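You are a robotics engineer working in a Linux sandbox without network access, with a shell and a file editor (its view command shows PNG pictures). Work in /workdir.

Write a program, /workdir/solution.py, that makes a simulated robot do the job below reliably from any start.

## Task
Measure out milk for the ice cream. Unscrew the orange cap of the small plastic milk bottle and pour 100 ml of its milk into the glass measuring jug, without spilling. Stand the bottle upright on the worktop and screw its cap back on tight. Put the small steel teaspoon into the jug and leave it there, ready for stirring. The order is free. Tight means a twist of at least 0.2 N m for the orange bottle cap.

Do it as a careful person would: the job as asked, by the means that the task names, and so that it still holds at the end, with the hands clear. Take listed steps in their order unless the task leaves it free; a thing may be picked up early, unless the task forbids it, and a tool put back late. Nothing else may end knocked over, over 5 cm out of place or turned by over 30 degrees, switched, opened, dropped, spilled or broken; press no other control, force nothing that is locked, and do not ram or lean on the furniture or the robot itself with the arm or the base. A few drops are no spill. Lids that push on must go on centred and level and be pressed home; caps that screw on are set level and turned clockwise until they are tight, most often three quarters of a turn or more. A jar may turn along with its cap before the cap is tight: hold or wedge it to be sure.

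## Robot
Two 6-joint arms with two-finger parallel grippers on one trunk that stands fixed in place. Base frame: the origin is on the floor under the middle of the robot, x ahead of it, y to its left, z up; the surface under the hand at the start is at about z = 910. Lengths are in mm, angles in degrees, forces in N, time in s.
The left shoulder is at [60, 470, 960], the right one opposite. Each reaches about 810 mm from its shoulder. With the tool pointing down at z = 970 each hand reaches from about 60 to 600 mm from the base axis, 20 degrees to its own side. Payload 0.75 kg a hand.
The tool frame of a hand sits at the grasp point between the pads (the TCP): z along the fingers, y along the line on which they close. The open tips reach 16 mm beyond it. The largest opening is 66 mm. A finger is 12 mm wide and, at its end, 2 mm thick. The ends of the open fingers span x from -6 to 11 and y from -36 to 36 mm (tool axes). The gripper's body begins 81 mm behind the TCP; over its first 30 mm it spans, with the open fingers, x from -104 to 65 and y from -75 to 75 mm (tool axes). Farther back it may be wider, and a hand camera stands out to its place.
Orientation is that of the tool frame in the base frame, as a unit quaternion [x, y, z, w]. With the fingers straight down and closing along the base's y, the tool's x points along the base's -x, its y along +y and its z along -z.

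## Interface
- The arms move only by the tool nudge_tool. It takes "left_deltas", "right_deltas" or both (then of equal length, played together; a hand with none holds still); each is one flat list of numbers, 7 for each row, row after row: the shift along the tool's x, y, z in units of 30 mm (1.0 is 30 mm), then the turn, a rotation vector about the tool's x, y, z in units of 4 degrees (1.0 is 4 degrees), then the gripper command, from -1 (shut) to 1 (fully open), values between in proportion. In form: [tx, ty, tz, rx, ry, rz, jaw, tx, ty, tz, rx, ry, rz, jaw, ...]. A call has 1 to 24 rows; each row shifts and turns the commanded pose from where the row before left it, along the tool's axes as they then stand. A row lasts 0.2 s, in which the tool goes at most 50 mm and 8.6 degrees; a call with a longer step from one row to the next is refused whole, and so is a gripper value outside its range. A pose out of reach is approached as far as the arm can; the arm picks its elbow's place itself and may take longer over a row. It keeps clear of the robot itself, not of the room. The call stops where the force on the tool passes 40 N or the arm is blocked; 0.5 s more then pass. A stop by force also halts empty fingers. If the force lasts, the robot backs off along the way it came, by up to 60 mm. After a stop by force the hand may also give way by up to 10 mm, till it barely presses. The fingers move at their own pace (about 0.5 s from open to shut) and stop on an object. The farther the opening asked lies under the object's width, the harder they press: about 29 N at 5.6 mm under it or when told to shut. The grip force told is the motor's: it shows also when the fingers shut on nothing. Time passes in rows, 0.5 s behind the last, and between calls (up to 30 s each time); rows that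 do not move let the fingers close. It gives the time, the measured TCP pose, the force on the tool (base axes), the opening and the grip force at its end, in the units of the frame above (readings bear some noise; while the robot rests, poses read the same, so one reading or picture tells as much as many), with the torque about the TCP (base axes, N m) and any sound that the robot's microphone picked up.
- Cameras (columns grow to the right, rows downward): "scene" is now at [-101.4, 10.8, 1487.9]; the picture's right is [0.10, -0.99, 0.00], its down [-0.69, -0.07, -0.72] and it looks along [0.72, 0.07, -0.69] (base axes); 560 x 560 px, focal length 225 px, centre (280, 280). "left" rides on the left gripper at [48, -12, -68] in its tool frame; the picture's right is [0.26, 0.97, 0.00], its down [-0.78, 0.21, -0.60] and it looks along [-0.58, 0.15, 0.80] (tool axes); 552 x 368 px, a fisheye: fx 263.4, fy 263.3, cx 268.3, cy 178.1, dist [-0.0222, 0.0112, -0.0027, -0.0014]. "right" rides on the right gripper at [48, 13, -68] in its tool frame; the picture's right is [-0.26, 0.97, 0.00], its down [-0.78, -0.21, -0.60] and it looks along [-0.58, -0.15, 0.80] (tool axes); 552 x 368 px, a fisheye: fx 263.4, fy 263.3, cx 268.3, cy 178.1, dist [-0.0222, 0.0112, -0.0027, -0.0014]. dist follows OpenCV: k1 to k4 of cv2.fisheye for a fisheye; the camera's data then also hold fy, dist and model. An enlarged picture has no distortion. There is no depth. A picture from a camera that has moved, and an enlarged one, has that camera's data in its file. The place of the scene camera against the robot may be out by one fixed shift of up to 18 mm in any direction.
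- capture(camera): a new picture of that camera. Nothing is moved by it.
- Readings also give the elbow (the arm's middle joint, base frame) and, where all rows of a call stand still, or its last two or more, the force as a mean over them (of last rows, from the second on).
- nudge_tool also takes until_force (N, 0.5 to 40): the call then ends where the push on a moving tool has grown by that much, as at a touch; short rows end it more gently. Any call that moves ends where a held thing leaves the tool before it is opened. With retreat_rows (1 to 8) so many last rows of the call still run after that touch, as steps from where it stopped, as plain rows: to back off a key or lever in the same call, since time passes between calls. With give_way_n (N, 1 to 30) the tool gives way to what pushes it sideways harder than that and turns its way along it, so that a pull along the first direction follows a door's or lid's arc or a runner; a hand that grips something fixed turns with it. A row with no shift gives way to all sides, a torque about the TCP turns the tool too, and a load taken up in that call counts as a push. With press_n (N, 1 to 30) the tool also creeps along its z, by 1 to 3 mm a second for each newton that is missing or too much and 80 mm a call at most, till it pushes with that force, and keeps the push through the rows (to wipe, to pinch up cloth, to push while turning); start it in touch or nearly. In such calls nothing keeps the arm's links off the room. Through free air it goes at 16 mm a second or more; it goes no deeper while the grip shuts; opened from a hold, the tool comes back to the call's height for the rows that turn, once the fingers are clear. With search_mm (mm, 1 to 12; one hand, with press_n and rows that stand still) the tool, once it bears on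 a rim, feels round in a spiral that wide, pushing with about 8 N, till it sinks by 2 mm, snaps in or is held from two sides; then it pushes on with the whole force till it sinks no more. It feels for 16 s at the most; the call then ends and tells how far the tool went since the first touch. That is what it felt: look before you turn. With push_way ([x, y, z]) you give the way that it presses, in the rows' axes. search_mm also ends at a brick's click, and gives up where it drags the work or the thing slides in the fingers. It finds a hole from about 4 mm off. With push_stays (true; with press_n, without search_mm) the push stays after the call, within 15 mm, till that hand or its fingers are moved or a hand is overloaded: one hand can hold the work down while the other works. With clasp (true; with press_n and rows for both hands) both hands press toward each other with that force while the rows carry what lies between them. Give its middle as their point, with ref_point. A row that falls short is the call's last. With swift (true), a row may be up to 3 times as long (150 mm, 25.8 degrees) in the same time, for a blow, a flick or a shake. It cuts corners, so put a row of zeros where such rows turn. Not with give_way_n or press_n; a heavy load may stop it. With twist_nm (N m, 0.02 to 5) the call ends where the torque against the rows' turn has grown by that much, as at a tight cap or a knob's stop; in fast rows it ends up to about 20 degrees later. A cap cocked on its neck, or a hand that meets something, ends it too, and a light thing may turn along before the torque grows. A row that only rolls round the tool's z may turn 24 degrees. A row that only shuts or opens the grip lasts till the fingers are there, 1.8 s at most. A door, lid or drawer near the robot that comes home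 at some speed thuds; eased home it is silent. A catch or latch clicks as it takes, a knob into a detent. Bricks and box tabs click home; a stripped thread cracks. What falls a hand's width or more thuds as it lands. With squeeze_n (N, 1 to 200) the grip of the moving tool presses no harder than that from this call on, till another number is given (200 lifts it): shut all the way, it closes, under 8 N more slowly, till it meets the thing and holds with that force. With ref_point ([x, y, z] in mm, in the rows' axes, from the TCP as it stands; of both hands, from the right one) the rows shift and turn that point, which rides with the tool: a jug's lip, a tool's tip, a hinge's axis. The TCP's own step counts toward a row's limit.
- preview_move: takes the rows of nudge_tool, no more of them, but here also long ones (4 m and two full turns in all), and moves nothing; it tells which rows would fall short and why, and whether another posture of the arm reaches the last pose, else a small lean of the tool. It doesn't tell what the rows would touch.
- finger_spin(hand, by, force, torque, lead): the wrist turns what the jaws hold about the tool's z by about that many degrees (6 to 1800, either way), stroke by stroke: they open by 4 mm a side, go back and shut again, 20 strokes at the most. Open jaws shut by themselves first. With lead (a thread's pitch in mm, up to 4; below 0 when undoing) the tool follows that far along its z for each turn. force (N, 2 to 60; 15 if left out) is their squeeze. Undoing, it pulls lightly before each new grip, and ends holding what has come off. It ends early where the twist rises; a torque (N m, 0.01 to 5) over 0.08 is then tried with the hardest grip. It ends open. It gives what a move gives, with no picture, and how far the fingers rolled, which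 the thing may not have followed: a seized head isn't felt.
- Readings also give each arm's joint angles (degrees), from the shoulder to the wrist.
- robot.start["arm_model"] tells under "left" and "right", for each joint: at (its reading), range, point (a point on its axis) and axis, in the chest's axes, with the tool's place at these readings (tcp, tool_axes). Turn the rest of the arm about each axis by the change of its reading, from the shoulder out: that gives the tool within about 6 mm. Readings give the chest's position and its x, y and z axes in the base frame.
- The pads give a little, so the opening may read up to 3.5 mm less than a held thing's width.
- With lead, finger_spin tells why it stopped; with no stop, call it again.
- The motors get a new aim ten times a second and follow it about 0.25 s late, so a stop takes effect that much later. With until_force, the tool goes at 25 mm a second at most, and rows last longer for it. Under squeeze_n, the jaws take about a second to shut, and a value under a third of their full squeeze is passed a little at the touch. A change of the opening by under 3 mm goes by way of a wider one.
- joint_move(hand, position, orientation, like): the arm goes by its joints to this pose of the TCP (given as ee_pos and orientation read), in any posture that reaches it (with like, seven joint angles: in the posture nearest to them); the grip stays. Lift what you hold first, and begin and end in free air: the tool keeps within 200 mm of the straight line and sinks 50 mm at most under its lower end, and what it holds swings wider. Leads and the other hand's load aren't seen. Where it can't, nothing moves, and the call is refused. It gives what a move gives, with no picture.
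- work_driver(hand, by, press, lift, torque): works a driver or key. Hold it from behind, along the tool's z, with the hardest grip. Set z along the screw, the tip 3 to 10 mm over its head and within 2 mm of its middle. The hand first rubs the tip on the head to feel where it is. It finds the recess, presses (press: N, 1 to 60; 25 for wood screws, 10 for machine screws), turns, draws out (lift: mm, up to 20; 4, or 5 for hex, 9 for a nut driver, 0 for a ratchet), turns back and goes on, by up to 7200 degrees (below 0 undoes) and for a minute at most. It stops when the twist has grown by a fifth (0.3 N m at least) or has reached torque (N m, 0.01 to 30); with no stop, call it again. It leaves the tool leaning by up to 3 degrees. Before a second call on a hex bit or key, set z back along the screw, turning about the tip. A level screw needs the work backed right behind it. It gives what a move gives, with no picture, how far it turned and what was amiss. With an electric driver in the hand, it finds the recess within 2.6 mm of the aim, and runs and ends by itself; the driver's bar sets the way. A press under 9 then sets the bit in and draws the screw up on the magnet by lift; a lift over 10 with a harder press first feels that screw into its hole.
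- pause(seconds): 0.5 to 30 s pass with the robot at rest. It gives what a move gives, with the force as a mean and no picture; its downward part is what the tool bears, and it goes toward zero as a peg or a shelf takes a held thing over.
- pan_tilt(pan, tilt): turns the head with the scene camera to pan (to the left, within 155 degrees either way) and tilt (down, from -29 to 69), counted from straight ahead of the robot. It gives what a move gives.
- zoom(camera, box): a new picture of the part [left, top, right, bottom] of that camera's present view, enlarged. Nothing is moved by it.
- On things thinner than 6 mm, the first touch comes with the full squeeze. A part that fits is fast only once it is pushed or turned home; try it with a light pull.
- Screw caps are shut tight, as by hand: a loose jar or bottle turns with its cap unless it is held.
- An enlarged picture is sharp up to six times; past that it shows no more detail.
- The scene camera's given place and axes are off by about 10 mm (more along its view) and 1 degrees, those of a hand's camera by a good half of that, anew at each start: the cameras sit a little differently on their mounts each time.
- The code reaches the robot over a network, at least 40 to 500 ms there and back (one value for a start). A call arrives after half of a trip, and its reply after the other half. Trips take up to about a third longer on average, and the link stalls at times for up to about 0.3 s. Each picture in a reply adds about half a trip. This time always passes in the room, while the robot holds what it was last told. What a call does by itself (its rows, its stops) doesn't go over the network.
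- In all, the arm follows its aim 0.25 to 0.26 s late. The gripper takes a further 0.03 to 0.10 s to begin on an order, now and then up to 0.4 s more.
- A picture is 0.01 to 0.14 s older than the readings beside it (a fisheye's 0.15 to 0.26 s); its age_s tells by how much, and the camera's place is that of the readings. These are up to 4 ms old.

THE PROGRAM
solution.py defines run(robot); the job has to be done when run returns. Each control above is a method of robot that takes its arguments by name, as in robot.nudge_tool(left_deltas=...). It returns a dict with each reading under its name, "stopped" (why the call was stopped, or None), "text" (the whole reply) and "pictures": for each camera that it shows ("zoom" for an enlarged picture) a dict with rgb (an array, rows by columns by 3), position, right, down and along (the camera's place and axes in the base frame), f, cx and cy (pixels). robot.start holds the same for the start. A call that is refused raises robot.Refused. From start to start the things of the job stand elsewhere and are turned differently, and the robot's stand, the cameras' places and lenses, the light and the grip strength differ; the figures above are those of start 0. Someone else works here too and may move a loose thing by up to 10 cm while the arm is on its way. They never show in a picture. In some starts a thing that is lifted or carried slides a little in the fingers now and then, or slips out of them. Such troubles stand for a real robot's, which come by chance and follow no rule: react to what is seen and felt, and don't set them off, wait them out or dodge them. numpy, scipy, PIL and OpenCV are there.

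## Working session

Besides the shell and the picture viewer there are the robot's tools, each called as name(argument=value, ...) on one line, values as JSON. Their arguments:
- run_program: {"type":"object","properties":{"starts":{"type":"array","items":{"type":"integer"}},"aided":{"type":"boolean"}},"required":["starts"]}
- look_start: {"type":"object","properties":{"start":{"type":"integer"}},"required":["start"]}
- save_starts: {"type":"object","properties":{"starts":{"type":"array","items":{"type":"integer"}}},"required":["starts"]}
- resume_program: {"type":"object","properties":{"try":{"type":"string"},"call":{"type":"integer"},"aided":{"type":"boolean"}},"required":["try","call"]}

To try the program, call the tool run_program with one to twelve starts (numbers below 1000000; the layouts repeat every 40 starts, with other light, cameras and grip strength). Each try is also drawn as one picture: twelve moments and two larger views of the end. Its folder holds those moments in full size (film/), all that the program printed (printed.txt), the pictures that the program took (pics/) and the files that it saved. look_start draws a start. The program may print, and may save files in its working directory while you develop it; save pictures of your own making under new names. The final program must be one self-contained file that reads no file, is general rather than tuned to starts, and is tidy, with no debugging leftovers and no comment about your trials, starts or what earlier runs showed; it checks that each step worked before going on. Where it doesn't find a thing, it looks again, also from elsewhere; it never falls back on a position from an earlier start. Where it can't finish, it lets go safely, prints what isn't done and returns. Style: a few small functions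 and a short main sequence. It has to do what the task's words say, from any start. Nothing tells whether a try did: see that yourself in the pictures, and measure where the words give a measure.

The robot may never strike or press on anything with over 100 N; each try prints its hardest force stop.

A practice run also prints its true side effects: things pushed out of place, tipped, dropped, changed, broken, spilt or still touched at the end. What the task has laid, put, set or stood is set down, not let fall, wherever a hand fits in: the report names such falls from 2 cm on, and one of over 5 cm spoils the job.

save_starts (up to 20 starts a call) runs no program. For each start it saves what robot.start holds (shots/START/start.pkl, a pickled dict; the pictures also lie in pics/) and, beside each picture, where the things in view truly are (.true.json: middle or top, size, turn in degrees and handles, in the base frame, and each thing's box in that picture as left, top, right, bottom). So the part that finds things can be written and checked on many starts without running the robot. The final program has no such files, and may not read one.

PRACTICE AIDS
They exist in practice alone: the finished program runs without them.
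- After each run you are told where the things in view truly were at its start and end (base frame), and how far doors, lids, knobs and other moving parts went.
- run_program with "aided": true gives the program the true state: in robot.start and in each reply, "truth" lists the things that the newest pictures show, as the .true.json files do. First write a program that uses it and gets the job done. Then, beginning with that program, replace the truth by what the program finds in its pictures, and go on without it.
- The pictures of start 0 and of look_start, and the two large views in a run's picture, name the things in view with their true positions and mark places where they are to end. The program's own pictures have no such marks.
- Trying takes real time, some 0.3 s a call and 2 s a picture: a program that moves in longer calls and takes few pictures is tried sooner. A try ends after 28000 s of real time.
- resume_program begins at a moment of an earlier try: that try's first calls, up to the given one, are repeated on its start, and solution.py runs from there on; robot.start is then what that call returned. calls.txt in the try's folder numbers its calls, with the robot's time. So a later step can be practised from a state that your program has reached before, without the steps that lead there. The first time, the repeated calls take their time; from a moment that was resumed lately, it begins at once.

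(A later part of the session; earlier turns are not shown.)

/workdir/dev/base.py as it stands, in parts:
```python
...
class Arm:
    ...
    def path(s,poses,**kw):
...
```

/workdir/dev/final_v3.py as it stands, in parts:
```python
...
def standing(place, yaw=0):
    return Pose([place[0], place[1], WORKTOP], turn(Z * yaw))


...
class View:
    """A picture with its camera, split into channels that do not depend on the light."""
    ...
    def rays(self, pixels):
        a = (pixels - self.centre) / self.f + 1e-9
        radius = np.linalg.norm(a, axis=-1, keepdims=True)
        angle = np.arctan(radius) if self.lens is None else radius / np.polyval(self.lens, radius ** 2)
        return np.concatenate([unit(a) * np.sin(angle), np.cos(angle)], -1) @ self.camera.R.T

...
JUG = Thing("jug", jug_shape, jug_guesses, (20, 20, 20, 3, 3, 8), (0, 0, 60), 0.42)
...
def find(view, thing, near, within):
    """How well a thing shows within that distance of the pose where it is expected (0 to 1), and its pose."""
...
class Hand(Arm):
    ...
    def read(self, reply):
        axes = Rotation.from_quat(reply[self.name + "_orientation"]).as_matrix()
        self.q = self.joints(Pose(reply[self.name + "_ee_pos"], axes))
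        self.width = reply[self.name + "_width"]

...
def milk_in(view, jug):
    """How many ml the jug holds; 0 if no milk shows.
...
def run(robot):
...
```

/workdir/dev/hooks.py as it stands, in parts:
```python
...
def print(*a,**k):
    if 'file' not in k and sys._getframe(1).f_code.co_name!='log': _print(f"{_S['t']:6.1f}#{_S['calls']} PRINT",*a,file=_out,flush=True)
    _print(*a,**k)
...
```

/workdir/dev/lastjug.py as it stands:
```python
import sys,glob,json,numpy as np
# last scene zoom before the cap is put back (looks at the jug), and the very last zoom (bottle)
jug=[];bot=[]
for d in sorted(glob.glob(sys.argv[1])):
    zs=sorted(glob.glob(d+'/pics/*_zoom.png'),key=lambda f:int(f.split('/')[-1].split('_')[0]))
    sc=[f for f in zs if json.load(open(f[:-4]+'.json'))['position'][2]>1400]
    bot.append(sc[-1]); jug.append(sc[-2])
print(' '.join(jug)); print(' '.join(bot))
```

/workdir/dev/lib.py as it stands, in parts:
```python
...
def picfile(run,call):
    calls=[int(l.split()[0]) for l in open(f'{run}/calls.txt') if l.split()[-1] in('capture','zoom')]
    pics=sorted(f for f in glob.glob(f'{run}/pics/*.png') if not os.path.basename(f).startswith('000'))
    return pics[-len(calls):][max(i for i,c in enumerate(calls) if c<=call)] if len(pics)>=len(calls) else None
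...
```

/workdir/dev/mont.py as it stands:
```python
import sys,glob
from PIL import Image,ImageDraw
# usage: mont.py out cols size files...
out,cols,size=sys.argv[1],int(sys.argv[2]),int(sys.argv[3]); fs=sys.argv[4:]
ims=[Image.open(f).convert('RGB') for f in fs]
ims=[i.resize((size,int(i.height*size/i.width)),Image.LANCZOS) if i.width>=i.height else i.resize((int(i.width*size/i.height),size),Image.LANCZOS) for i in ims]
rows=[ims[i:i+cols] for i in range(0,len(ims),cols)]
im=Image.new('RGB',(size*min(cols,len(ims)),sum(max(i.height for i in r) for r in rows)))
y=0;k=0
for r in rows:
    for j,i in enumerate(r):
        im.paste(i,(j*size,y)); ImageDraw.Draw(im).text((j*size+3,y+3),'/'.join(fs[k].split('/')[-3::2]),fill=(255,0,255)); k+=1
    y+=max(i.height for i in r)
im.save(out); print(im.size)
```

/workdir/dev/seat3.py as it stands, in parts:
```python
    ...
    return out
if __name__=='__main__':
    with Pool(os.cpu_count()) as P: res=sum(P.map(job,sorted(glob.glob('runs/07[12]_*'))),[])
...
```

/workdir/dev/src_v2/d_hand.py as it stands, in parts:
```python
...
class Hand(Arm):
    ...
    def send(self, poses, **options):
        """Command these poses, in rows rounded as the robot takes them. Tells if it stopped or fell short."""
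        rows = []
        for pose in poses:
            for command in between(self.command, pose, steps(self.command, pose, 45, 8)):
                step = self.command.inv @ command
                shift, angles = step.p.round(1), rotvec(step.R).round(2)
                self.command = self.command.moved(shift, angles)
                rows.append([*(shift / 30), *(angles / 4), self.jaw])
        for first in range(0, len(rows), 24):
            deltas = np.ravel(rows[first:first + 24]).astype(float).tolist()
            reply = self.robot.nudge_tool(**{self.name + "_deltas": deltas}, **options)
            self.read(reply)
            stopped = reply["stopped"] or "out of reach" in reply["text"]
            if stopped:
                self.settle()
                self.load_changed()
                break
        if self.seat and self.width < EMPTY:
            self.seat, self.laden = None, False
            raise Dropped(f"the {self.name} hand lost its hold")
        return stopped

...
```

run_program(starts=[40003,40046,40087,40129,40172,40220,40261,40305,40348,40392,40436,40479])

```text
start 40003: the program ran to its end; ended at 396 s after 255 calls; force stops 0; side effects: none; picture: runs/075_start40003/film.png
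truly, at the start (base frame, mm): small milk bottle middle [426.0, -93.0, 1000.0], turned 88.0 degrees; glass measuring jug middle [595.0, 115.0, 968.0], turned 47.0 degrees; quartz worktop top [630.0, 10.0, 910.0], turned -90.0 degrees; teaspoon middle [371.0, 29.0, 917.0], turned 24.0 degrees; steel pot middle [661.0, 516.0, 1000.0], turned -64.0 degrees; orange bottle cap middle [426.0, -93.0, 1085.0], turned 88.0 degrees
truly, at the end (base frame, mm): small milk bottle middle [338.0, -144.0, 1000.0], turned 108.0 degrees; glass measuring jug middle [595.0, 115.0, 968.0], turned 47.0 degrees; quartz worktop top [630.0, 10.0, 910.0], turned -90.0 degrees; teaspoon middle [617.0, 129.0, 958.0], turned 129.0 degrees; orange bottle cap middle [338.0, -144.0, 1085.0], turned 155.0 degrees; steel pot middle [661.0, 516.0, 1000.0], turned -64.0 degrees
truly, parts that move: top right drawer unit drawer slides from 0 (shut) to 475 (open) mm: 0 at the start, 0 to 0 on the way, 0 at the end
Trying again, as the hand did not see the teaspoon.
Trying again, as the hand did not see the teaspoon.
The jug holds 97 ml.
All done.

start 40046: the program ran to its end; ended at 464 s after 256 calls; force stops 0; side effects: none; picture: runs/075_start40046/film.png
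truly, at the start (base frame, mm): small milk bottle middle [414.0, -130.0, 1000.0], turned -128.0 degrees; glass measuring jug middle [607.0, 61.0, 968.0], turned -75.0 degrees; teaspoon middle [443.0, 217.0, 917.0], turned -111.0 degrees; orange bottle cap middle [414.0, -130.0, 1085.0], turned -128.0 degrees; steel pot middle [661.0, 516.0, 1000.0], turned -64.0 degrees
truly, at the end (base frame, mm): small milk bottle middle [368.0, -144.0, 1000.0], turned -114.0 degrees; glass measuring jug middle [607.0, 61.0, 968.0], turned -75.0 degrees; quartz worktop top [630.0, 10.0, 910.0], turned -90.0 degrees; teaspoon middle [617.0, 33.0, 957.0], turned 152.0 degrees; orange bottle cap middle [368.0, -144.0, 1085.0], turned -64.0 degrees; steel pot middle [661.0, 516.0, 1000.0], turned -64.0 degrees
truly, parts that move: top left drawer unit drawer slides from 0 (shut) to 475 (open) mm: 0 at the start, 0 to 0 on the way, 0 at the end
The jug holds 108 ml.
All done.

start 40087: the program ran to its end; ended at 416 s after 246 calls; force stops 0; side effects: none; picture: runs/075_start40087/film.png
truly, at the start (base frame, mm): small milk bottle middle [611.0, -198.0, 1000.0], turned -82.0 degrees; glass measuring jug middle [618.0, 79.0, 968.0], turned 84.0 degrees; quartz worktop top [630.0, 60.0, 910.0], turned -90.0 degrees; teaspoon middle [419.0, 202.0, 917.0], turned 110.0 degrees; steel pot middle [661.0, 566.0, 1000.0], turned -64.0 degrees; orange bottle cap middle [611.0, -198.0, 1085.0], turned -82.0 degrees; top right drawer unit drawer middle [472.0, -606.0, 779.0], slid to 0.0 (shut 0.0, open 475.0)
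truly, at the end (base frame, mm): small milk bottle middle [355.0, -143.0, 1000.0], turned -65.0 degrees; glass measuring jug middle [618.0, 79.0, 968.0], turned 84.0 degrees; quartz worktop top [630.0, 60.0, 910.0], turned -90.0 degrees; teaspoon middle [626.0, 99.0, 957.0], turned 127.0 degrees; orange bottle cap middle [355.0, -143.0, 1085.0], turned -16.0 degrees; steel pot middle [661.0, 566.0, 1000.0], turned -64.0 degrees; top right drawer unit drawer middle [472.0, -606.0, 779.0], slid to 0.0 (shut 0.0, open 475.0)
truly, parts that move: top right drawer unit drawer slides from 0 (shut) to 475 (open) mm: 0 at the start, 0 to 0 on the way, 0 at the end
The jug holds 96 ml.
All done.

start 40129: the program ran to its end; ended at 390 s after 244 calls; force stops 0; side effects: none; picture: runs/075_start40129/film.png
truly, at the start (base frame, mm): small milk bottle middle [504.0, -96.0, 1000.0], turned -57.0 degrees; glass measuring jug middle [614.0, 205.0, 968.0], turned -100.0 degrees; quartz worktop top [630.0, 60.0, 910.0], turned -90.0 degrees; teaspoon middle [379.0, 57.0, 917.0], turned 33.0 degrees; steel pot middle [661.0, 566.0, 1000.0], turned -64.0 degrees; orange bottle cap middle [504.0, -96.0, 1085.0], turned -57.0 degrees; black pot trivet middle [620.0, 650.0, 919.0], turned -90.0 degrees; top right drawer unit drawer middle [472.0, -606.0, 779.0], slid to 0.0 (shut 0.0, open 475.0)
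truly, at the end (base frame, mm): small milk bottle middle [355.0, -142.0, 1000.0], turned -47.0 degrees; glass measuring jug middle [614.0, 205.0, 968.0], turned -100.0 degrees; quartz worktop top [630.0, 60.0, 910.0], turned -90.0 degrees; teaspoon middle [612.0, 175.0, 957.0], turned 128.0 degrees; orange bottle cap middle [355.0, -142.0, 1085.0], turned 2.0 degrees; steel pot middle [661.0, 566.0, 1000.0], turned -64.0 degrees; top right drawer unit drawer middle [472.0, -606.0, 779.0], slid to 0.0 (shut 0.0, open 475.0); black pot trivet middle [620.0, 650.0, 919.0], turned -90.0 degrees
truly, parts that move: top right drawer unit drawer slides from 0 (shut) to 475 (open) mm: 0 at the start, 0 to 0 on the way, 0 at the end
The jug holds 101 ml.
All done.

start 40172: the program ran to its end; ended at 397 s after 244 calls; force stops 0; side effects: none; picture: runs/075_start40172/film.png
truly, at the start (base frame, mm): small milk bottle middle [478.0, -71.0, 1000.0], turned -77.0 degrees; glass measuring jug middle [618.0, 130.0, 968.0], turned -67.0 degrees; quartz worktop top [630.0, 60.0, 910.0], turned -90.0 degrees; teaspoon middle [409.0, 276.0, 917.0], turned -43.0 degrees; steel pot middle [661.0, 566.0, 1000.0], turned -64.0 degrees; top right drawer unit drawer middle [472.0, -606.0, 779.0], slid to 0.0 (shut 0.0, open 475.0); orange bottle cap middle [478.0, -71.0, 1085.0], turned -77.0 degrees
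truly, at the end (base frame, mm): small milk bottle middle [352.0, -144.0, 1000.0], turned -71.0 degrees; glass measuring jug middle [617.0, 130.0, 968.0], turned -67.0 degrees; quartz worktop top [630.0, 60.0, 910.0], turned -90.0 degrees; teaspoon middle [633.0, 111.0, 958.0], turned 170.0 degrees; orange bottle cap middle [352.0, -144.0, 1085.0], turned -21.0 degrees; steel pot middle [661.0, 566.0, 1000.0], turned -64.0 degrees; top right drawer unit drawer middle [472.0, -606.0, 779.0], slid to 0.0 (shut 0.0, open 475.0); black pot trivet middle [620.0, 650.0, 919.0], turned -90.0 degrees
truly, parts that move: top right drawer unit drawer slides from 0 (shut) to 475 (open) mm: 0 at the start, 0 to 0 on the way, 0 at the end; left base cupboard door turns from 0 (shut) to 108 (open) degrees: 0 at the start, 0 to 0 on the way, 0 at the end
The jug holds 98 ml.
All done.

start 40220: the program ran to its end; ended at 455 s after 241 calls; force stops 0; side effects: none; picture: runs/075_start40220/film.png
truly, at the start (base frame, mm): small milk bottle middle [589.0, -282.0, 1000.0], turned -108.0 degrees; glass measuring jug middle [577.0, -5.0, 968.0], turned 179.0 degrees; quartz worktop top [630.0, -40.0, 910.0], turned -90.0 degrees; teaspoon middle [387.0, 203.0, 917.0], turned 107.0 degrees; orange bottle cap middle [589.0, -282.0, 1085.0], turned -108.0 degrees; steel pot middle [661.0, 466.0, 1000.0], turned -64.0 degrees; top left drawer unit drawer middle [472.0, 622.0, 779.0], slid to 0.0 (shut 0.0, open 475.0)
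truly, at the end (base frame, mm): small milk bottle middle [353.0, 146.0, 1000.0], turned -54.0 degrees; glass measuring jug middle [576.0, -5.0, 968.0], turned 178.0 degrees; quartz worktop top [630.0, -40.0, 910.0], turned -90.0 degrees; teaspoon middle [557.0, -10.0, 957.0], turned 160.0 degrees; orange bottle cap middle [353.0, 146.0, 1085.0], turned -4.0 degrees; steel pot middle [661.0, 466.0, 1000.0], turned -64.0 degrees; black pot trivet middle [620.0, 550.0, 919.0], turned -90.0 degrees; top left drawer unit drawer middle [472.0, 622.0, 779.0], slid to 0.0 (shut 0.0, open 475.0)
truly, parts that move: top left drawer unit drawer slides from 0 (shut) to 475 (open) mm: 0 at the start, 0 to 0 on the way, 0 at the end; left base cupboard door turns from 0 (shut) to 108 (open) degrees: 0 at the start, 0 to 0 on the way, 0 at the end
The jug holds 100 ml.
All done.

start 40261: the program ran to its end; ended at 490 s after 256 calls; force stops 0; side effects: none; picture: runs/075_start40261/film.png
truly, at the start (base frame, mm): small milk bottle middle [485.0, -122.0, 1000.0], turned 122.0 degrees; glass measuring jug middle [626.0, 143.0, 968.0], turned -5.0 degrees; quartz worktop top [630.0, -40.0, 910.0], turned -90.0 degrees; teaspoon middle [332.0, 182.0, 917.0], turned 176.0 degrees; steel pot middle [661.0, 466.0, 1000.0], turned -64.0 degrees; orange bottle cap middle [485.0, -122.0, 1085.0], turned 122.0 degrees; black pot trivet middle [620.0, 550.0, 919.0], turned -90.0 degrees; top left drawer unit drawer middle [472.0, 622.0, 779.0], slid to 0.0 (shut 0.0, open 475.0)
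truly, at the end (base frame, mm): small milk bottle middle [338.0, -138.0, 1000.0], turned 133.0 degrees; glass measuring jug middle [626.0, 143.0, 968.0], turned -5.0 degrees; quartz worktop top [630.0, -40.0, 910.0], turned -90.0 degrees; teaspoon middle [654.0, 137.0, 957.0], turned 129.0 degrees; orange bottle cap middle [338.0, -138.0, 1085.0], turned -178.0 degrees; steel pot middle [661.0, 466.0, 1000.0], turned -64.0 degrees
truly, parts that move: top left drawer unit drawer slides from 0 (shut) to 475 (open) mm: 0 at the start, 0 to 0 on the way, 0 at the end; left base cupboard door turns from 0 (shut) to 108 (open) degrees: 0 at the start, 0 to 0 on the way, 0 at the end; kitchen scale tare button slides from 0 (shut) to 2 (open) mm: -0 at the start, -0 to -0 on the way, -0 at the end
The jug holds 102 ml.
All done.

start 40305: the program ran to its end; ended at 424 s after 237 calls; force stops 0; side effects: none; picture: runs/075_start40305/film.png
truly, at the start (base frame, mm): small milk bottle middle [597.0, -138.0, 1000.0], turned -32.0 degrees; glass measuring jug middle [626.0, 64.0, 968.0], turned -95.0 degrees; quartz worktop top [630.0, -40.0, 910.0], turned -90.0 degrees; teaspoon middle [404.0, 44.0, 917.0], turned 53.0 degrees; steel pot middle [661.0, 466.0, 1000.0], turned -64.0 degrees; top left drawer unit drawer middle [472.0, 622.0, 779.0], slid to 0.0 (shut 0.0, open 475.0); orange bottle cap middle [597.0, -138.0, 1085.0], turned -32.0 degrees
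truly, at the end (base frame, mm): small milk bottle middle [340.0, -146.0, 1000.0], turned -16.0 degrees; glass measuring jug middle [624.0, 63.0, 968.0], turned -98.0 degrees; quartz worktop top [630.0, -40.0, 910.0], turned -90.0 degrees; teaspoon middle [627.0, 39.0, 958.0], turned 158.0 degrees; orange bottle cap middle [340.0, -146.0, 1085.0], turned 34.0 degrees; steel pot middle [661.0, 466.0, 1000.0], turned -64.0 degrees; top left drawer unit drawer middle [472.0, 622.0, 779.0], slid to 0.0 (shut 0.0, open 475.0)
truly, parts that move: top left drawer unit drawer slides from 0 (shut) to 475 (open) mm: 0 at the start, 0 to 0 on the way, 0 at the end; left base cupboard door turns from 0 (shut) to 108 (open) degrees: 0 at the start, 0 to 0 on the way, 0 at the end; kitchen scale tare button slides from 0 (shut) to 2 (open) mm: -0 at the start, -0 to -0 on the way, -0 at the end
The jug holds 97 ml.
All done.

start 40348: the program ran to its end; ended at 418 s after 236 calls; force stops 0; side effects: none; picture: runs/075_start40348/film.png
truly, at the start (base frame, mm): small milk bottle middle [600.0, -181.0, 1000.0], turned 178.0 degrees; glass measuring jug middle [607.0, 9.0, 968.0], turned -93.0 degrees; quartz worktop top [630.0, -140.0, 910.0], turned -90.0 degrees; teaspoon middle [367.0, -157.0, 917.0], turned -14.0 degrees; steel pot middle [661.0, 366.0, 1000.0], turned -64.0 degrees; kitchen scale tare button middle [524.0, 680.0, 929.0], slid to -0.0 (shut 0.0, open 2.0); top left drawer unit drawer middle [472.0, 522.0, 779.0], slid to 0.0 (shut 0.0, open 475.0); orange bottle cap middle [600.0, -181.0, 1085.0], turned 178.0 degrees; short wooden spoon middle [610.0, 612.0, 918.0], turned 0.0 degrees
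truly, at the end (base frame, mm): small milk bottle middle [344.0, 139.0, 1000.0], turned -142.0 degrees; glass measuring jug middle [606.0, 6.0, 968.0], turned -90.0 degrees; quartz worktop top [630.0, -140.0, 910.0], turned -90.0 degrees; teaspoon middle [614.0, -16.0, 958.0], turned -126.0 degrees; orange bottle cap middle [344.0, 139.0, 1085.0], turned -91.0 degrees; steel pot middle [661.0, 366.0, 1000.0], turned -64.0 degrees; kitchen scale tare button middle [524.0, 680.0, 929.0], slid to -0.0 (shut 0.0, open 2.0); black pot trivet middle [620.0, 450.0, 919.0], turned -90.0 degrees; top left drawer unit drawer middle [472.0, 522.0, 779.0], slid to 0.0 (shut 0.0, open 475.0); short wooden spoon middle [610.0, 612.0, 918.0], turned 0.0 degrees
truly, parts that move: kitchen scale tare button slides from 0 (shut) to 2 (open) mm: -0 at the start, -0 to -0 on the way, -0 at the end; top left drawer unit drawer slides from 0 (shut) to 475 (open) mm: 0 at the start, 0 to 0 on the way, 0 at the end
The jug holds 100 ml.
All done.

start 40392: the program ran to its end; ended at 461 s after 287 calls; force stops 0; side effects: none; picture: runs/075_start40392/film.png
truly, at the start (base frame, mm): small milk bottle middle [593.0, -358.0, 1000.0], turned -20.0 degrees; glass measuring jug middle [610.0, 19.0, 968.0], turned 97.0 degrees; quartz worktop top [630.0, -90.0, 910.0], turned -90.0 degrees; teaspoon middle [434.0, -114.0, 917.0], turned 130.0 degrees; orange bottle cap middle [593.0, -358.0, 1085.0], turned -20.0 degrees; steel pot middle [661.0, 416.0, 1000.0], turned -64.0 degrees; top left drawer unit drawer middle [472.0, 572.0, 779.0], slid to 0.0 (shut 0.0, open 475.0); short wooden spoon middle [610.0, 662.0, 918.0], turned 0.0 degrees
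truly, at the end (base frame, mm): small milk bottle middle [355.0, -147.0, 1000.0], turned 8.0 degrees; glass measuring jug middle [608.0, 23.0, 968.0], turned 99.0 degrees; quartz worktop top [630.0, -90.0, 910.0], turned -90.0 degrees; teaspoon middle [607.0, 41.0, 957.0], turned 122.0 degrees; orange bottle cap middle [355.0, -147.0, 1085.0], turned 64.0 degrees; steel pot middle [661.0, 416.0, 1000.0], turned -64.0 degrees; top left drawer unit drawer middle [472.0, 572.0, 779.0], slid to 0.0 (shut 0.0, open 475.0)
truly, parts that move: top left drawer unit drawer slides from 0 (shut) to 475 (open) mm: 0 at the start, 0 to 0 on the way, 0 at the end; left base cupboard door turns from 0 (shut) to 108 (open) degrees: 0 at the start, 0 to 0 on the way, 0 at the end; kitchen scale tare button slides from 0 (shut) to 2 (open) mm: -0 at the start, -0 to -0 on the way, -0 at the end
The jug holds 103 ml.
All done.

start 40436: the program ran to its end; ended at 435 s after 246 calls; force stops 0; side effects: none; picture: runs/075_start40436/film.png
truly, at the start (base frame, mm): small milk bottle middle [503.0, -107.0, 1000.0], turned -14.0 degrees; glass measuring jug middle [564.0, 50.0, 968.0], turned 12.0 degrees; quartz worktop top [630.0, -40.0, 910.0], turned -90.0 degrees; teaspoon middle [309.0, 18.0, 917.0], turned -128.0 degrees; steel pot middle [661.0, 466.0, 1000.0], turned -64.0 degrees; orange bottle cap middle [503.0, -107.0, 1085.0], turned -14.0 degrees; top left drawer unit drawer middle [472.0, 622.0, 779.0], slid to 0.0 (shut 0.0, open 475.0)
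truly, at the end (base frame, mm): small milk bottle middle [363.0, -143.0, 1000.0], turned -8.0 degrees; glass measuring jug middle [564.0, 50.0, 968.0], turned 12.0 degrees; quartz worktop top [630.0, -40.0, 910.0], turned -90.0 degrees; teaspoon middle [591.0, 51.0, 957.0], turned 123.0 degrees; orange bottle cap middle [363.0, -143.0, 1085.0], turned 42.0 degrees; steel pot middle [661.0, 466.0, 1000.0], turned -64.0 degrees; black pot trivet middle [620.0, 550.0, 919.0], turned -90.0 degrees
truly, parts that move: top left drawer unit drawer slides from 0 (shut) to 475 (open) mm: 0 at the start, 0 to 0 on the way, 0 at the end; left base cupboard door turns from 0 (shut) to 108 (open) degrees: 0 at the start, 0 to 0 on the way, 0 at the end
The jug holds 97 ml.
All done.

start 40479: the program ran to its end; ended at 454 s after 274 calls; force stops 0; side effects: none; picture: runs/075_start40479/film.png
truly, at the start (base frame, mm): small milk bottle middle [597.0, -42.0, 1000.0], turned -43.0 degrees; glass measuring jug middle [566.0, 149.0, 968.0], turned -89.0 degrees; quartz worktop top [630.0, 60.0, 910.0], turned -90.0 degrees; teaspoon middle [424.0, 124.0, 917.0], turned 101.0 degrees; steel pot middle [661.0, 566.0, 1000.0], turned -64.0 degrees; top right drawer unit drawer middle [472.0, -606.0, 779.0], slid to 0.0 (shut 0.0, open 475.0)
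truly, at the end (base frame, mm): small milk bottle middle [336.0, -147.0, 1000.0], turned -32.0 degrees; glass measuring jug middle [566.0, 149.0, 968.0], turned -89.0 degrees; quartz worktop top [630.0, 60.0, 910.0], turned -90.0 degrees; teaspoon middle [569.0, 121.0, 957.0], turned 116.0 degrees; orange bottle cap middle [336.0, -147.0, 1085.0], turned 16.0 degrees; steel pot middle [661.0, 566.0, 1000.0], turned -64.0 degrees; top right drawer unit drawer middle [472.0, -606.0, 779.0], slid to 0.0 (shut 0.0, open 475.0); black pot trivet middle [620.0, 650.0, 919.0], turned -90.0 degrees
truly, parts that move: top right drawer unit drawer slides from 0 (shut) to 475 (open) mm: 0 at the start, 0 to 0 on the way, 0 at the end
The jug holds 98 ml.
All done.
```

```bash
cd /workdir; python3 dev/lastjug.py 'runs/075_*' > /tmp/l.txt; python3 dev/mont.py /tmp/jugs.png 4 400 $(sed -n 1p /tmp/l.txt); python3 dev/mont.py /tmp/bottles.png 6 260 $(sed -n 2p /tmp/l.txt); cat > dev/series.py <<'E'
import sys,glob,json,os; sys.path.insert(0,'dev')
exec(open('dev/final_v3.py').read())
from multiprocessing import Pool
def load(f):
    p=json.load(open(f.replace('.png','.json'))); p['rgb']=cv2.imread(f)[...,::-1].copy(); return p
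def job(run):
    calls=[l.split() for l in open(run+'/calls.txt')]
    pics=sorted(f for f in glob.glob(f'{run}/pics/*.png') if not os.path.basename(f).startswith('000'))
    idx=[i for i,c in enumerate(calls) if c[-1] in('capture','zoom')]; m=dict(zip(idx,pics[-len(idx):])); out=[]
    for i in idx:
        if calls[i-1][-1]=='pause' and calls[i][-1]=='zoom':
            v=View(load(m[i])); ray=v.rays(np.array(v.rgb.shape[1::-1])/2); p=v.camera.p+ray*(970-v.camera.p[2])/ray[2]
            q,j=find(v,JUG,standing(p),120); out.append(round(milk_in(v,j)) if j else -1)
    return run[5:],out
if __name__=='__main__':
    with Pool(2) as P:
        for r in P.map(job,sorted(glob.glob(sys.argv[1]))): print(*r)
E
OMP_NUM_THREADS=1 timeout 500 python3 dev/series.py 'runs/07[125]_*'
```

```text
(1600, 1200)
(1560, 520)
071_start20000 [0, 0, 0, 0, 0, 15, 54, 90, 93, 98]
071_start20042 [0, 0, 0, 0, 0, 23, 65, 83, 102]
071_start20085 [0, 0, 0, 0, 0, 17, 69, 87, 93, 98]
071_start20128 [0, 0, 0, 0, 0, 15, 62, 86, 93, 98]
071_start20171 [0, 0, 0, 0, 0, 19, 59, 83, 94, 94, 98]
071_start20214 [0, 0, 0, 0, 0, 24, 63, 93, 96, 97]
071_start20257 [0, 0, 0, 0, 0, 0, 25, 76, 93, 104]
071_start20299 [0, 0, 0, 0, 0, 15, 53, 88, 98]
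071_start20343 [0, 0, 0, 0, 0, 21, 66, 91, 91, 98]
071_start20386 [0, 0, 0, 0, 0, 0, 58, 90, 95, 101]
071_start20431 [0, 0, 0, 0, 0, 0, 51, 83, 100]
071_start20475 [0, 0, 0, 0, 0, 25, 61, 87, 92, 92, 98]
072_start30001 [0, 0, 0, 0, 0, 25, 62, 93, 94, 101]
072_start30044 [0, 0, 0, 0, 0, 0, 56, 75, 97]
072_start30090 [0, 0, 0, 0, 0, 0, 47, 78, 97]
072_start30133 [0, 0, 0, 0, 0, 21, 59, 91, 93, 97]
072_start30176 [0, 0, 0, 0, 0, 15, 45, 82, 102]
072_start30218 [0, 0, 0, 0, 0, 27, 67, 85, 93, 101]
072_start30260 [0, 0, 0, 0, 0, 20, 55, 81, 92, 101]
072_start30302 [0, 0, 0, 0, 0, 20, 65, 93, 100]
072_start30344 [0, 0, 0, 0, 0, 0, 47, 75, 95, 97]
072_start30389 [0, 0, 0, 0, 0, 24, 58, 78, 103]
072_start30433 [0, 0, 0, 0, 0, 0, 49, 83, 95, 96, 96, 103]
072_start30478 [0, 0, 0, 0, 0, 15, 53, 85, 92, 98]
075_start40003 [0, 0, 0, 0, 0, 0, 47, 82, 98]
075_start40046 [0, 0, 0, 0, 0, 20, 46, 77, 94, 109]
075_start40087 [0, 0, 0, 0, 0, 23, 58, 82, 99]
075_start40129 [0, 0, 0, 0, 0, 21, 65, 86, 96, 102]
075_start40172 [0, 0, 0, 0, 0, 15, 49, 77, 99]
075_start40220 [0, 0, 0, 0, 0, 24, 63, 81, 100]
075_start40261 [0, 0, 0, 0, 0, 0, 51, 83, 85, 103]
075_start40305 [0, 0, 0, 0, 0, 0, 52, 78, 99]
075_start40348 [0, 0, 0, 0, 15, 23, 64, 85, 101]
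075_start40392 [0, 0, 0, 0, 0, 15, 54, 84, 92, 95, 104]
075_start40436 [0, 0, 0, 0, 0, 0, 47, 79, 88, 89, 99]
075_start40479 [0, 0, 0, 0, 0, 23, 57, 80, 99]
```

View /tmp/jugs.png

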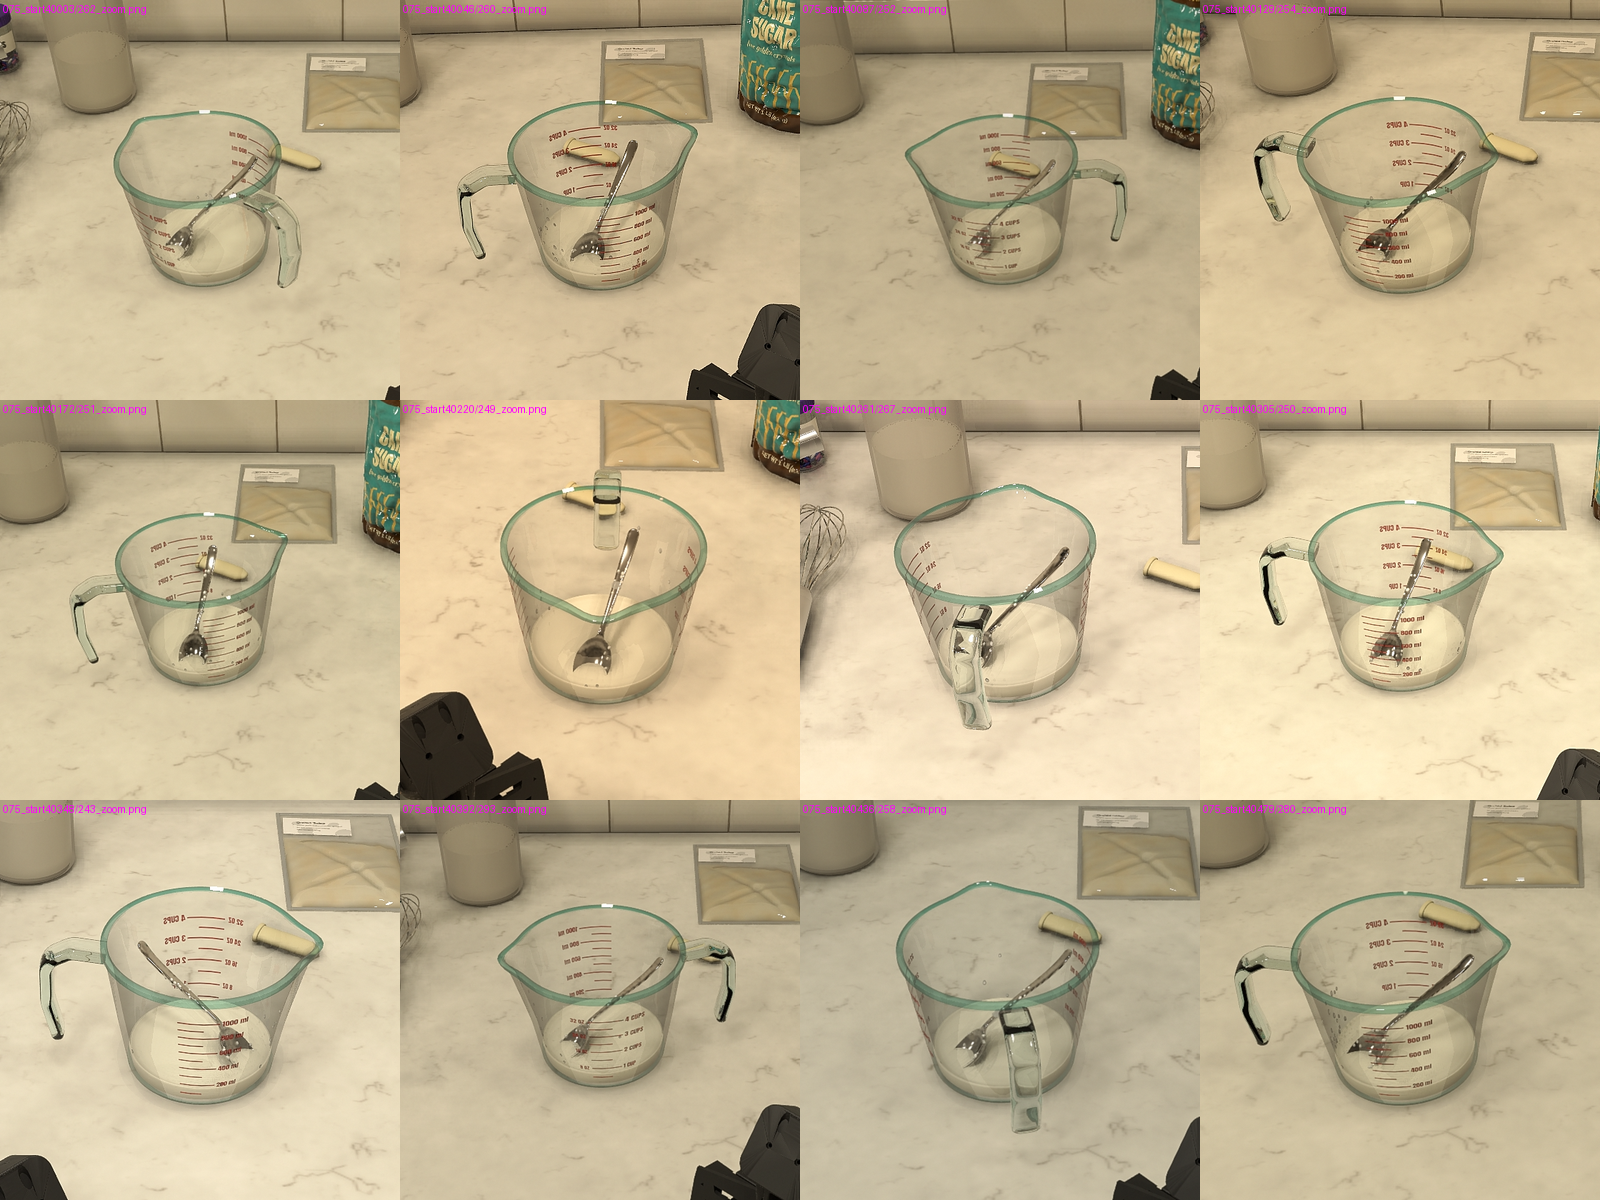

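View /tmp/bottles.png

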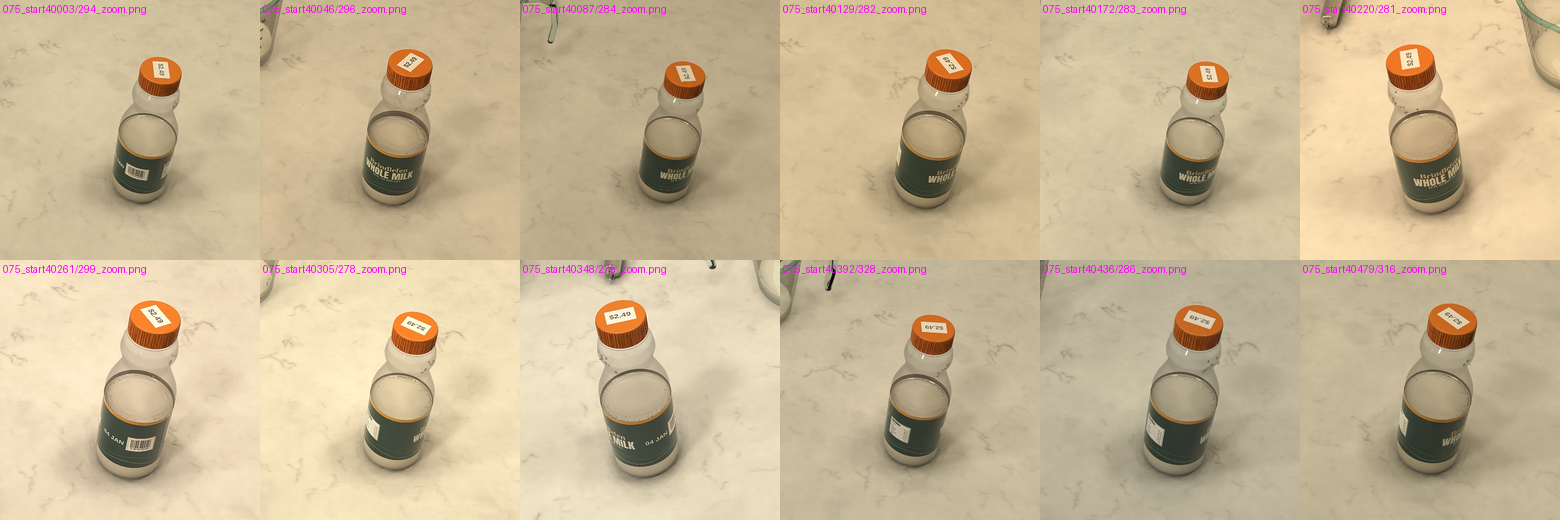

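run_program(starts=[30260,30302,20386,20299])

```text
start 30260: the program ran to its end; ended at 501 s after 317 calls; force stops 2, the hardest at 40 N; side effects: none; picture: runs/076_start30260/film.png
truly, at the start (base frame, mm): small milk bottle middle [589.0, -282.0, 1000.0], turned -108.0 degrees; glass measuring jug middle [577.0, -5.0, 968.0], turned 179.0 degrees; quartz worktop top [630.0, -40.0, 910.0], turned -90.0 degrees; teaspoon middle [387.0, 203.0, 917.0], turned 107.0 degrees; orange bottle cap middle [589.0, -282.0, 1085.0], turned -108.0 degrees; steel pot middle [661.0, 466.0, 1000.0], turned -64.0 degrees; top left drawer unit drawer middle [472.0, 622.0, 779.0], slid to 0.0 (shut 0.0, open 475.0)
truly, at the end (base frame, mm): small milk bottle middle [355.0, 145.0, 1000.0], turned -85.0 degrees; glass measuring jug middle [576.0, -5.0, 968.0], turned 178.0 degrees; quartz worktop top [630.0, -40.0, 910.0], turned -90.0 degrees; teaspoon middle [557.0, -7.0, 957.0], turned 157.0 degrees; orange bottle cap middle [355.0, 145.0, 1085.0], turned 41.0 degrees; steel pot middle [661.0, 466.0, 1000.0], turned -64.0 degrees; top left drawer unit drawer middle [472.0, 622.0, 779.0], slid to 0.0 (shut 0.0, open 475.0)
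truly, parts that move: top left drawer unit drawer slides from 0 (shut) to 475 (open) mm: 0 at the start, 0 to 0 on the way, 0 at the end; left base cupboard door turns from 0 (shut) to 108 (open) degrees: 0 at the start, 0 to 0 on the way, 0 at the end
Trying again, as the cap did not come off.
The jug holds 105 ml.
All done.

start 30302: the program ran to its end; ended at 401 s after 242 calls; force stops 0; side effects: none; picture: runs/076_start30302/film.png
truly, at the start (base frame, mm): small milk bottle middle [475.0, -77.0, 1000.0], turned 58.0 degrees; glass measuring jug middle [613.0, 235.0, 968.0], turned 175.0 degrees; quartz worktop top [630.0, 60.0, 910.0], turned -90.0 degrees; teaspoon middle [514.0, 82.0, 917.0], turned -2.0 degrees; steel pot middle [661.0, 566.0, 1000.0], turned -64.0 degrees; black pot trivet middle [620.0, 650.0, 919.0], turned -90.0 degrees; orange bottle cap middle [475.0, -77.0, 1085.0], turned 58.0 degrees; top right drawer unit drawer middle [472.0, -606.0, 779.0], slid to 0.0 (shut 0.0, open 475.0)
truly, at the end (base frame, mm): small milk bottle middle [358.0, -141.0, 1000.0], turned 67.0 degrees; glass measuring jug middle [613.0, 235.0, 968.0], turned 175.0 degrees; quartz worktop top [630.0, 60.0, 910.0], turned -90.0 degrees; teaspoon middle [592.0, 232.0, 957.0], turned 132.0 degrees; orange bottle cap middle [358.0, -141.0, 1085.0], turned 118.0 degrees; steel pot middle [661.0, 566.0, 1000.0], turned -64.0 degrees; top right drawer unit drawer middle [472.0, -606.0, 779.0], slid to 0.0 (shut 0.0, open 475.0); black pot trivet middle [620.0, 650.0, 919.0], turned -90.0 degrees
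truly, parts that move: top right drawer unit drawer slides from 0 (shut) to 475 (open) mm: 0 at the start, 0 to 0 on the way, 0 at the end
The jug holds 97 ml.
All done.

start 20386: the program ran to its end; ended at 547 s after 283 calls; force stops 0; side effects: none; picture: runs/076_start20386/film.png
truly, at the start (base frame, mm): small milk bottle middle [414.0, -201.0, 1000.0], turned -76.0 degrees; glass measuring jug middle [580.0, -64.0, 968.0], turned 11.0 degrees; quartz worktop top [630.0, -40.0, 910.0], turned -90.0 degrees; teaspoon middle [377.0, 169.0, 917.0], turned -104.0 degrees; orange bottle cap middle [414.0, -201.0, 1085.0], turned -76.0 degrees; steel pot middle [661.0, 466.0, 1000.0], turned -64.0 degrees; black pot trivet middle [620.0, 550.0, 919.0], turned -90.0 degrees; top left drawer unit drawer middle [472.0, 622.0, 779.0], slid to 0.0 (shut 0.0, open 475.0)
truly, at the end (base frame, mm): small milk bottle middle [385.0, 144.0, 1000.0], turned -50.0 degrees; glass measuring jug middle [580.0, -64.0, 968.0], turned 11.0 degrees; quartz worktop top [630.0, -40.0, 910.0], turned -90.0 degrees; orange bottle cap middle [385.0, 144.0, 1085.0], turned -3.0 degrees; steel pot middle [661.0, 466.0, 1000.0], turned -64.0 degrees; black pot trivet middle [620.0, 550.0, 919.0], turned -90.0 degrees; top left drawer unit drawer middle [472.0, 622.0, 779.0], slid to 0.0 (shut 0.0, open 475.0)
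truly, parts that move: top left drawer unit drawer slides from 0 (shut) to 475 (open) mm: 0 at the start, 0 to 0 on the way, 0 at the end; left base cupboard door turns from 0 (shut) to 108 (open) degrees: 0 at the start, 0 to 0 on the way, 0 at the end; kitchen scale tare button slides from 0 (shut) to 2 (open) mm: -0 at the start, -0 to -0 on the way, -0 at the end; top right drawer unit drawer slides from 0 (shut) to 475 (open) mm: 0 at the start, 0 to 0 on the way, 0 at the end
The jug holds 100 ml.
All done.

start 20299: the program ran to its end; ended at 432 s after 245 calls; force stops 0; side effects: none; picture: runs/076_start20299/film.png
truly, at the start (base frame, mm): small milk bottle middle [413.0, -32.0, 1000.0], turned -83.0 degrees; glass measuring jug middle [590.0, 223.0, 968.0], turned -97.0 degrees; quartz worktop top [630.0, 60.0, 910.0], turned -90.0 degrees; teaspoon middle [408.0, 136.0, 917.0], turned 69.0 degrees; steel pot middle [661.0, 566.0, 1000.0], turned -64.0 degrees; black pot trivet middle [620.0, 650.0, 919.0], turned -90.0 degrees; top right drawer unit drawer middle [472.0, -606.0, 779.0], slid to 0.0 (shut 0.0, open 475.0)
truly, at the end (base frame, mm): small milk bottle middle [350.0, -146.0, 1000.0], turned -87.0 degrees; glass measuring jug middle [590.0, 223.0, 968.0], turned -97.0 degrees; quartz worktop top [630.0, 60.0, 910.0], turned -90.0 degrees; teaspoon middle [590.0, 194.0, 957.0], turned 129.0 degrees; orange bottle cap middle [350.0, -146.0, 1085.0], turned -38.0 degrees; steel pot middle [661.0, 566.0, 1000.0], turned -64.0 degrees; top right drawer unit drawer middle [472.0, -606.0, 779.0], slid to 0.0 (shut 0.0, open 475.0); black pot trivet middle [620.0, 650.0, 919.0], turned -90.0 degrees
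truly, parts that move: top right drawer unit drawer slides from 0 (shut) to 475 (open) mm: 0 at the start, 0 to 0 on the way, 0 at the end
The jug holds 96 ml.
All done.
```

```bash
cd /workdir; python3 dev/lastjug.py 'runs/076_*' > /tmp/l.txt; python3 dev/mont.py /tmp/jugs.png 4 330 $(sed -n 1p /tmp/l.txt) $(sed -n 2p /tmp/l.txt); R=runs/076_start30260; sed -n 105,185p $R/calls.txt | tr '\n' ';' | sed 's/nudge_tool/n/g; s/ s / /g'; echo; ls $R/pics | grep png | sed -n 40,85p | tr '\n' ' '; ls $R/film runs/076_start20386/film | tr '\n' ' '
```

```text
(1320, 660)
105 132.4 n;106 132.8 capture;107 133.9 n;108 134.8 n;109 135.6 n;110 136.0 capture;111 136.9 n;112 137.8 n;113 138.6 n;114 139.0 capture;115 139.9 n;116 140.8 n;117 141.6 n;118 143.2 n;119 144.7 n;120 145.1 capture;121 147.0 n;122 152.0 n;123 152.4 capture;124 153.9 n;125 154.3 capture;126 155.8 n;127 156.6 n;128 157.0 capture;129 157.9 n;130 158.8 n;131 159.2 capture;132 160.1 n;133 160.9 n;134 161.3 capture;135 163.3 n;136 163.8 capture;137 167.9 n;138 169.9 n;139 171.3 n;140 173.9 n;141 174.8 n;142 176.2 n;143 178.6 n;144 180.4 n;145 184.9 n;146 186.9 n;147 192.2 n;148 192.3 zoom;149 192.6 zoom;150 192.9 zoom;151 196.4 n;152 197.4 n;153 197.8 capture;154 202.1 n;155 202.6 capture;156 202.9 zoom;157 208.4 n;158 210.5 n;159 211.3 n;160 211.7 capture;161 212.7 n;162 213.1 capture;163 214.6 n;164 215.0 capture;165 216.2 n;166 217.2 n;167 218.0 n;168 218.4 capture;169 219.5 n;170 220.3 n;171 221.2 n;172 221.6 capture;173 222.5 n;174 223.4 n;175 224.2 n;176 225.8 n;177 227.3 n;178 227.7 capture;179 229.6 n;180 234.4 n;181 234.8 capture;182 236.2 n;183 236.6 capture;184 238.0 n;185 238.8 n;
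116_left.png 118_left.png 119_zoom.png 122_right.png 124_right.png 126_right.png 131_right.png 135_right.png 142_right.png 146_left.png 148_left.png 151_left.png 154_left.png 158_left.png 160_left.png 175_zoom.png 176_zoom.png 177_zoom.png 180_left.png 182_left.png 184_zoom.png 188_right.png 190_right.png 193_right.png 197_right.png 201_right.png 208_right.png 211_left.png 213_left.png 216_left.png 220_left.png 223_left.png 225_left.png 231_left.png 236_right.png 239_right.png 240_zoom.png 246_zoom.png 247_right.png 252_zoom.png 253_right.png 259_zoom.png 260_right.png 266_zoom.png 267_right.png 273_zoom.png runs/076_start20386/film: 00_0s.png 01_22s.png 02_47s.png 03_83s.png 04_106s.png 05_133s.png 06_171s.png 07_217s.png 08_269s.png 09_370s.png 10_462s.png 11_547s.png  runs/076_start30260/film: 00_0s.png 01_23s.png 02_45s.png 03_75s.png 04_101s.png 05_128s.png 06_160s.png 07_203s.png 08_257s.png 09_342s.png 10_426s.png 11_501s.png 
```

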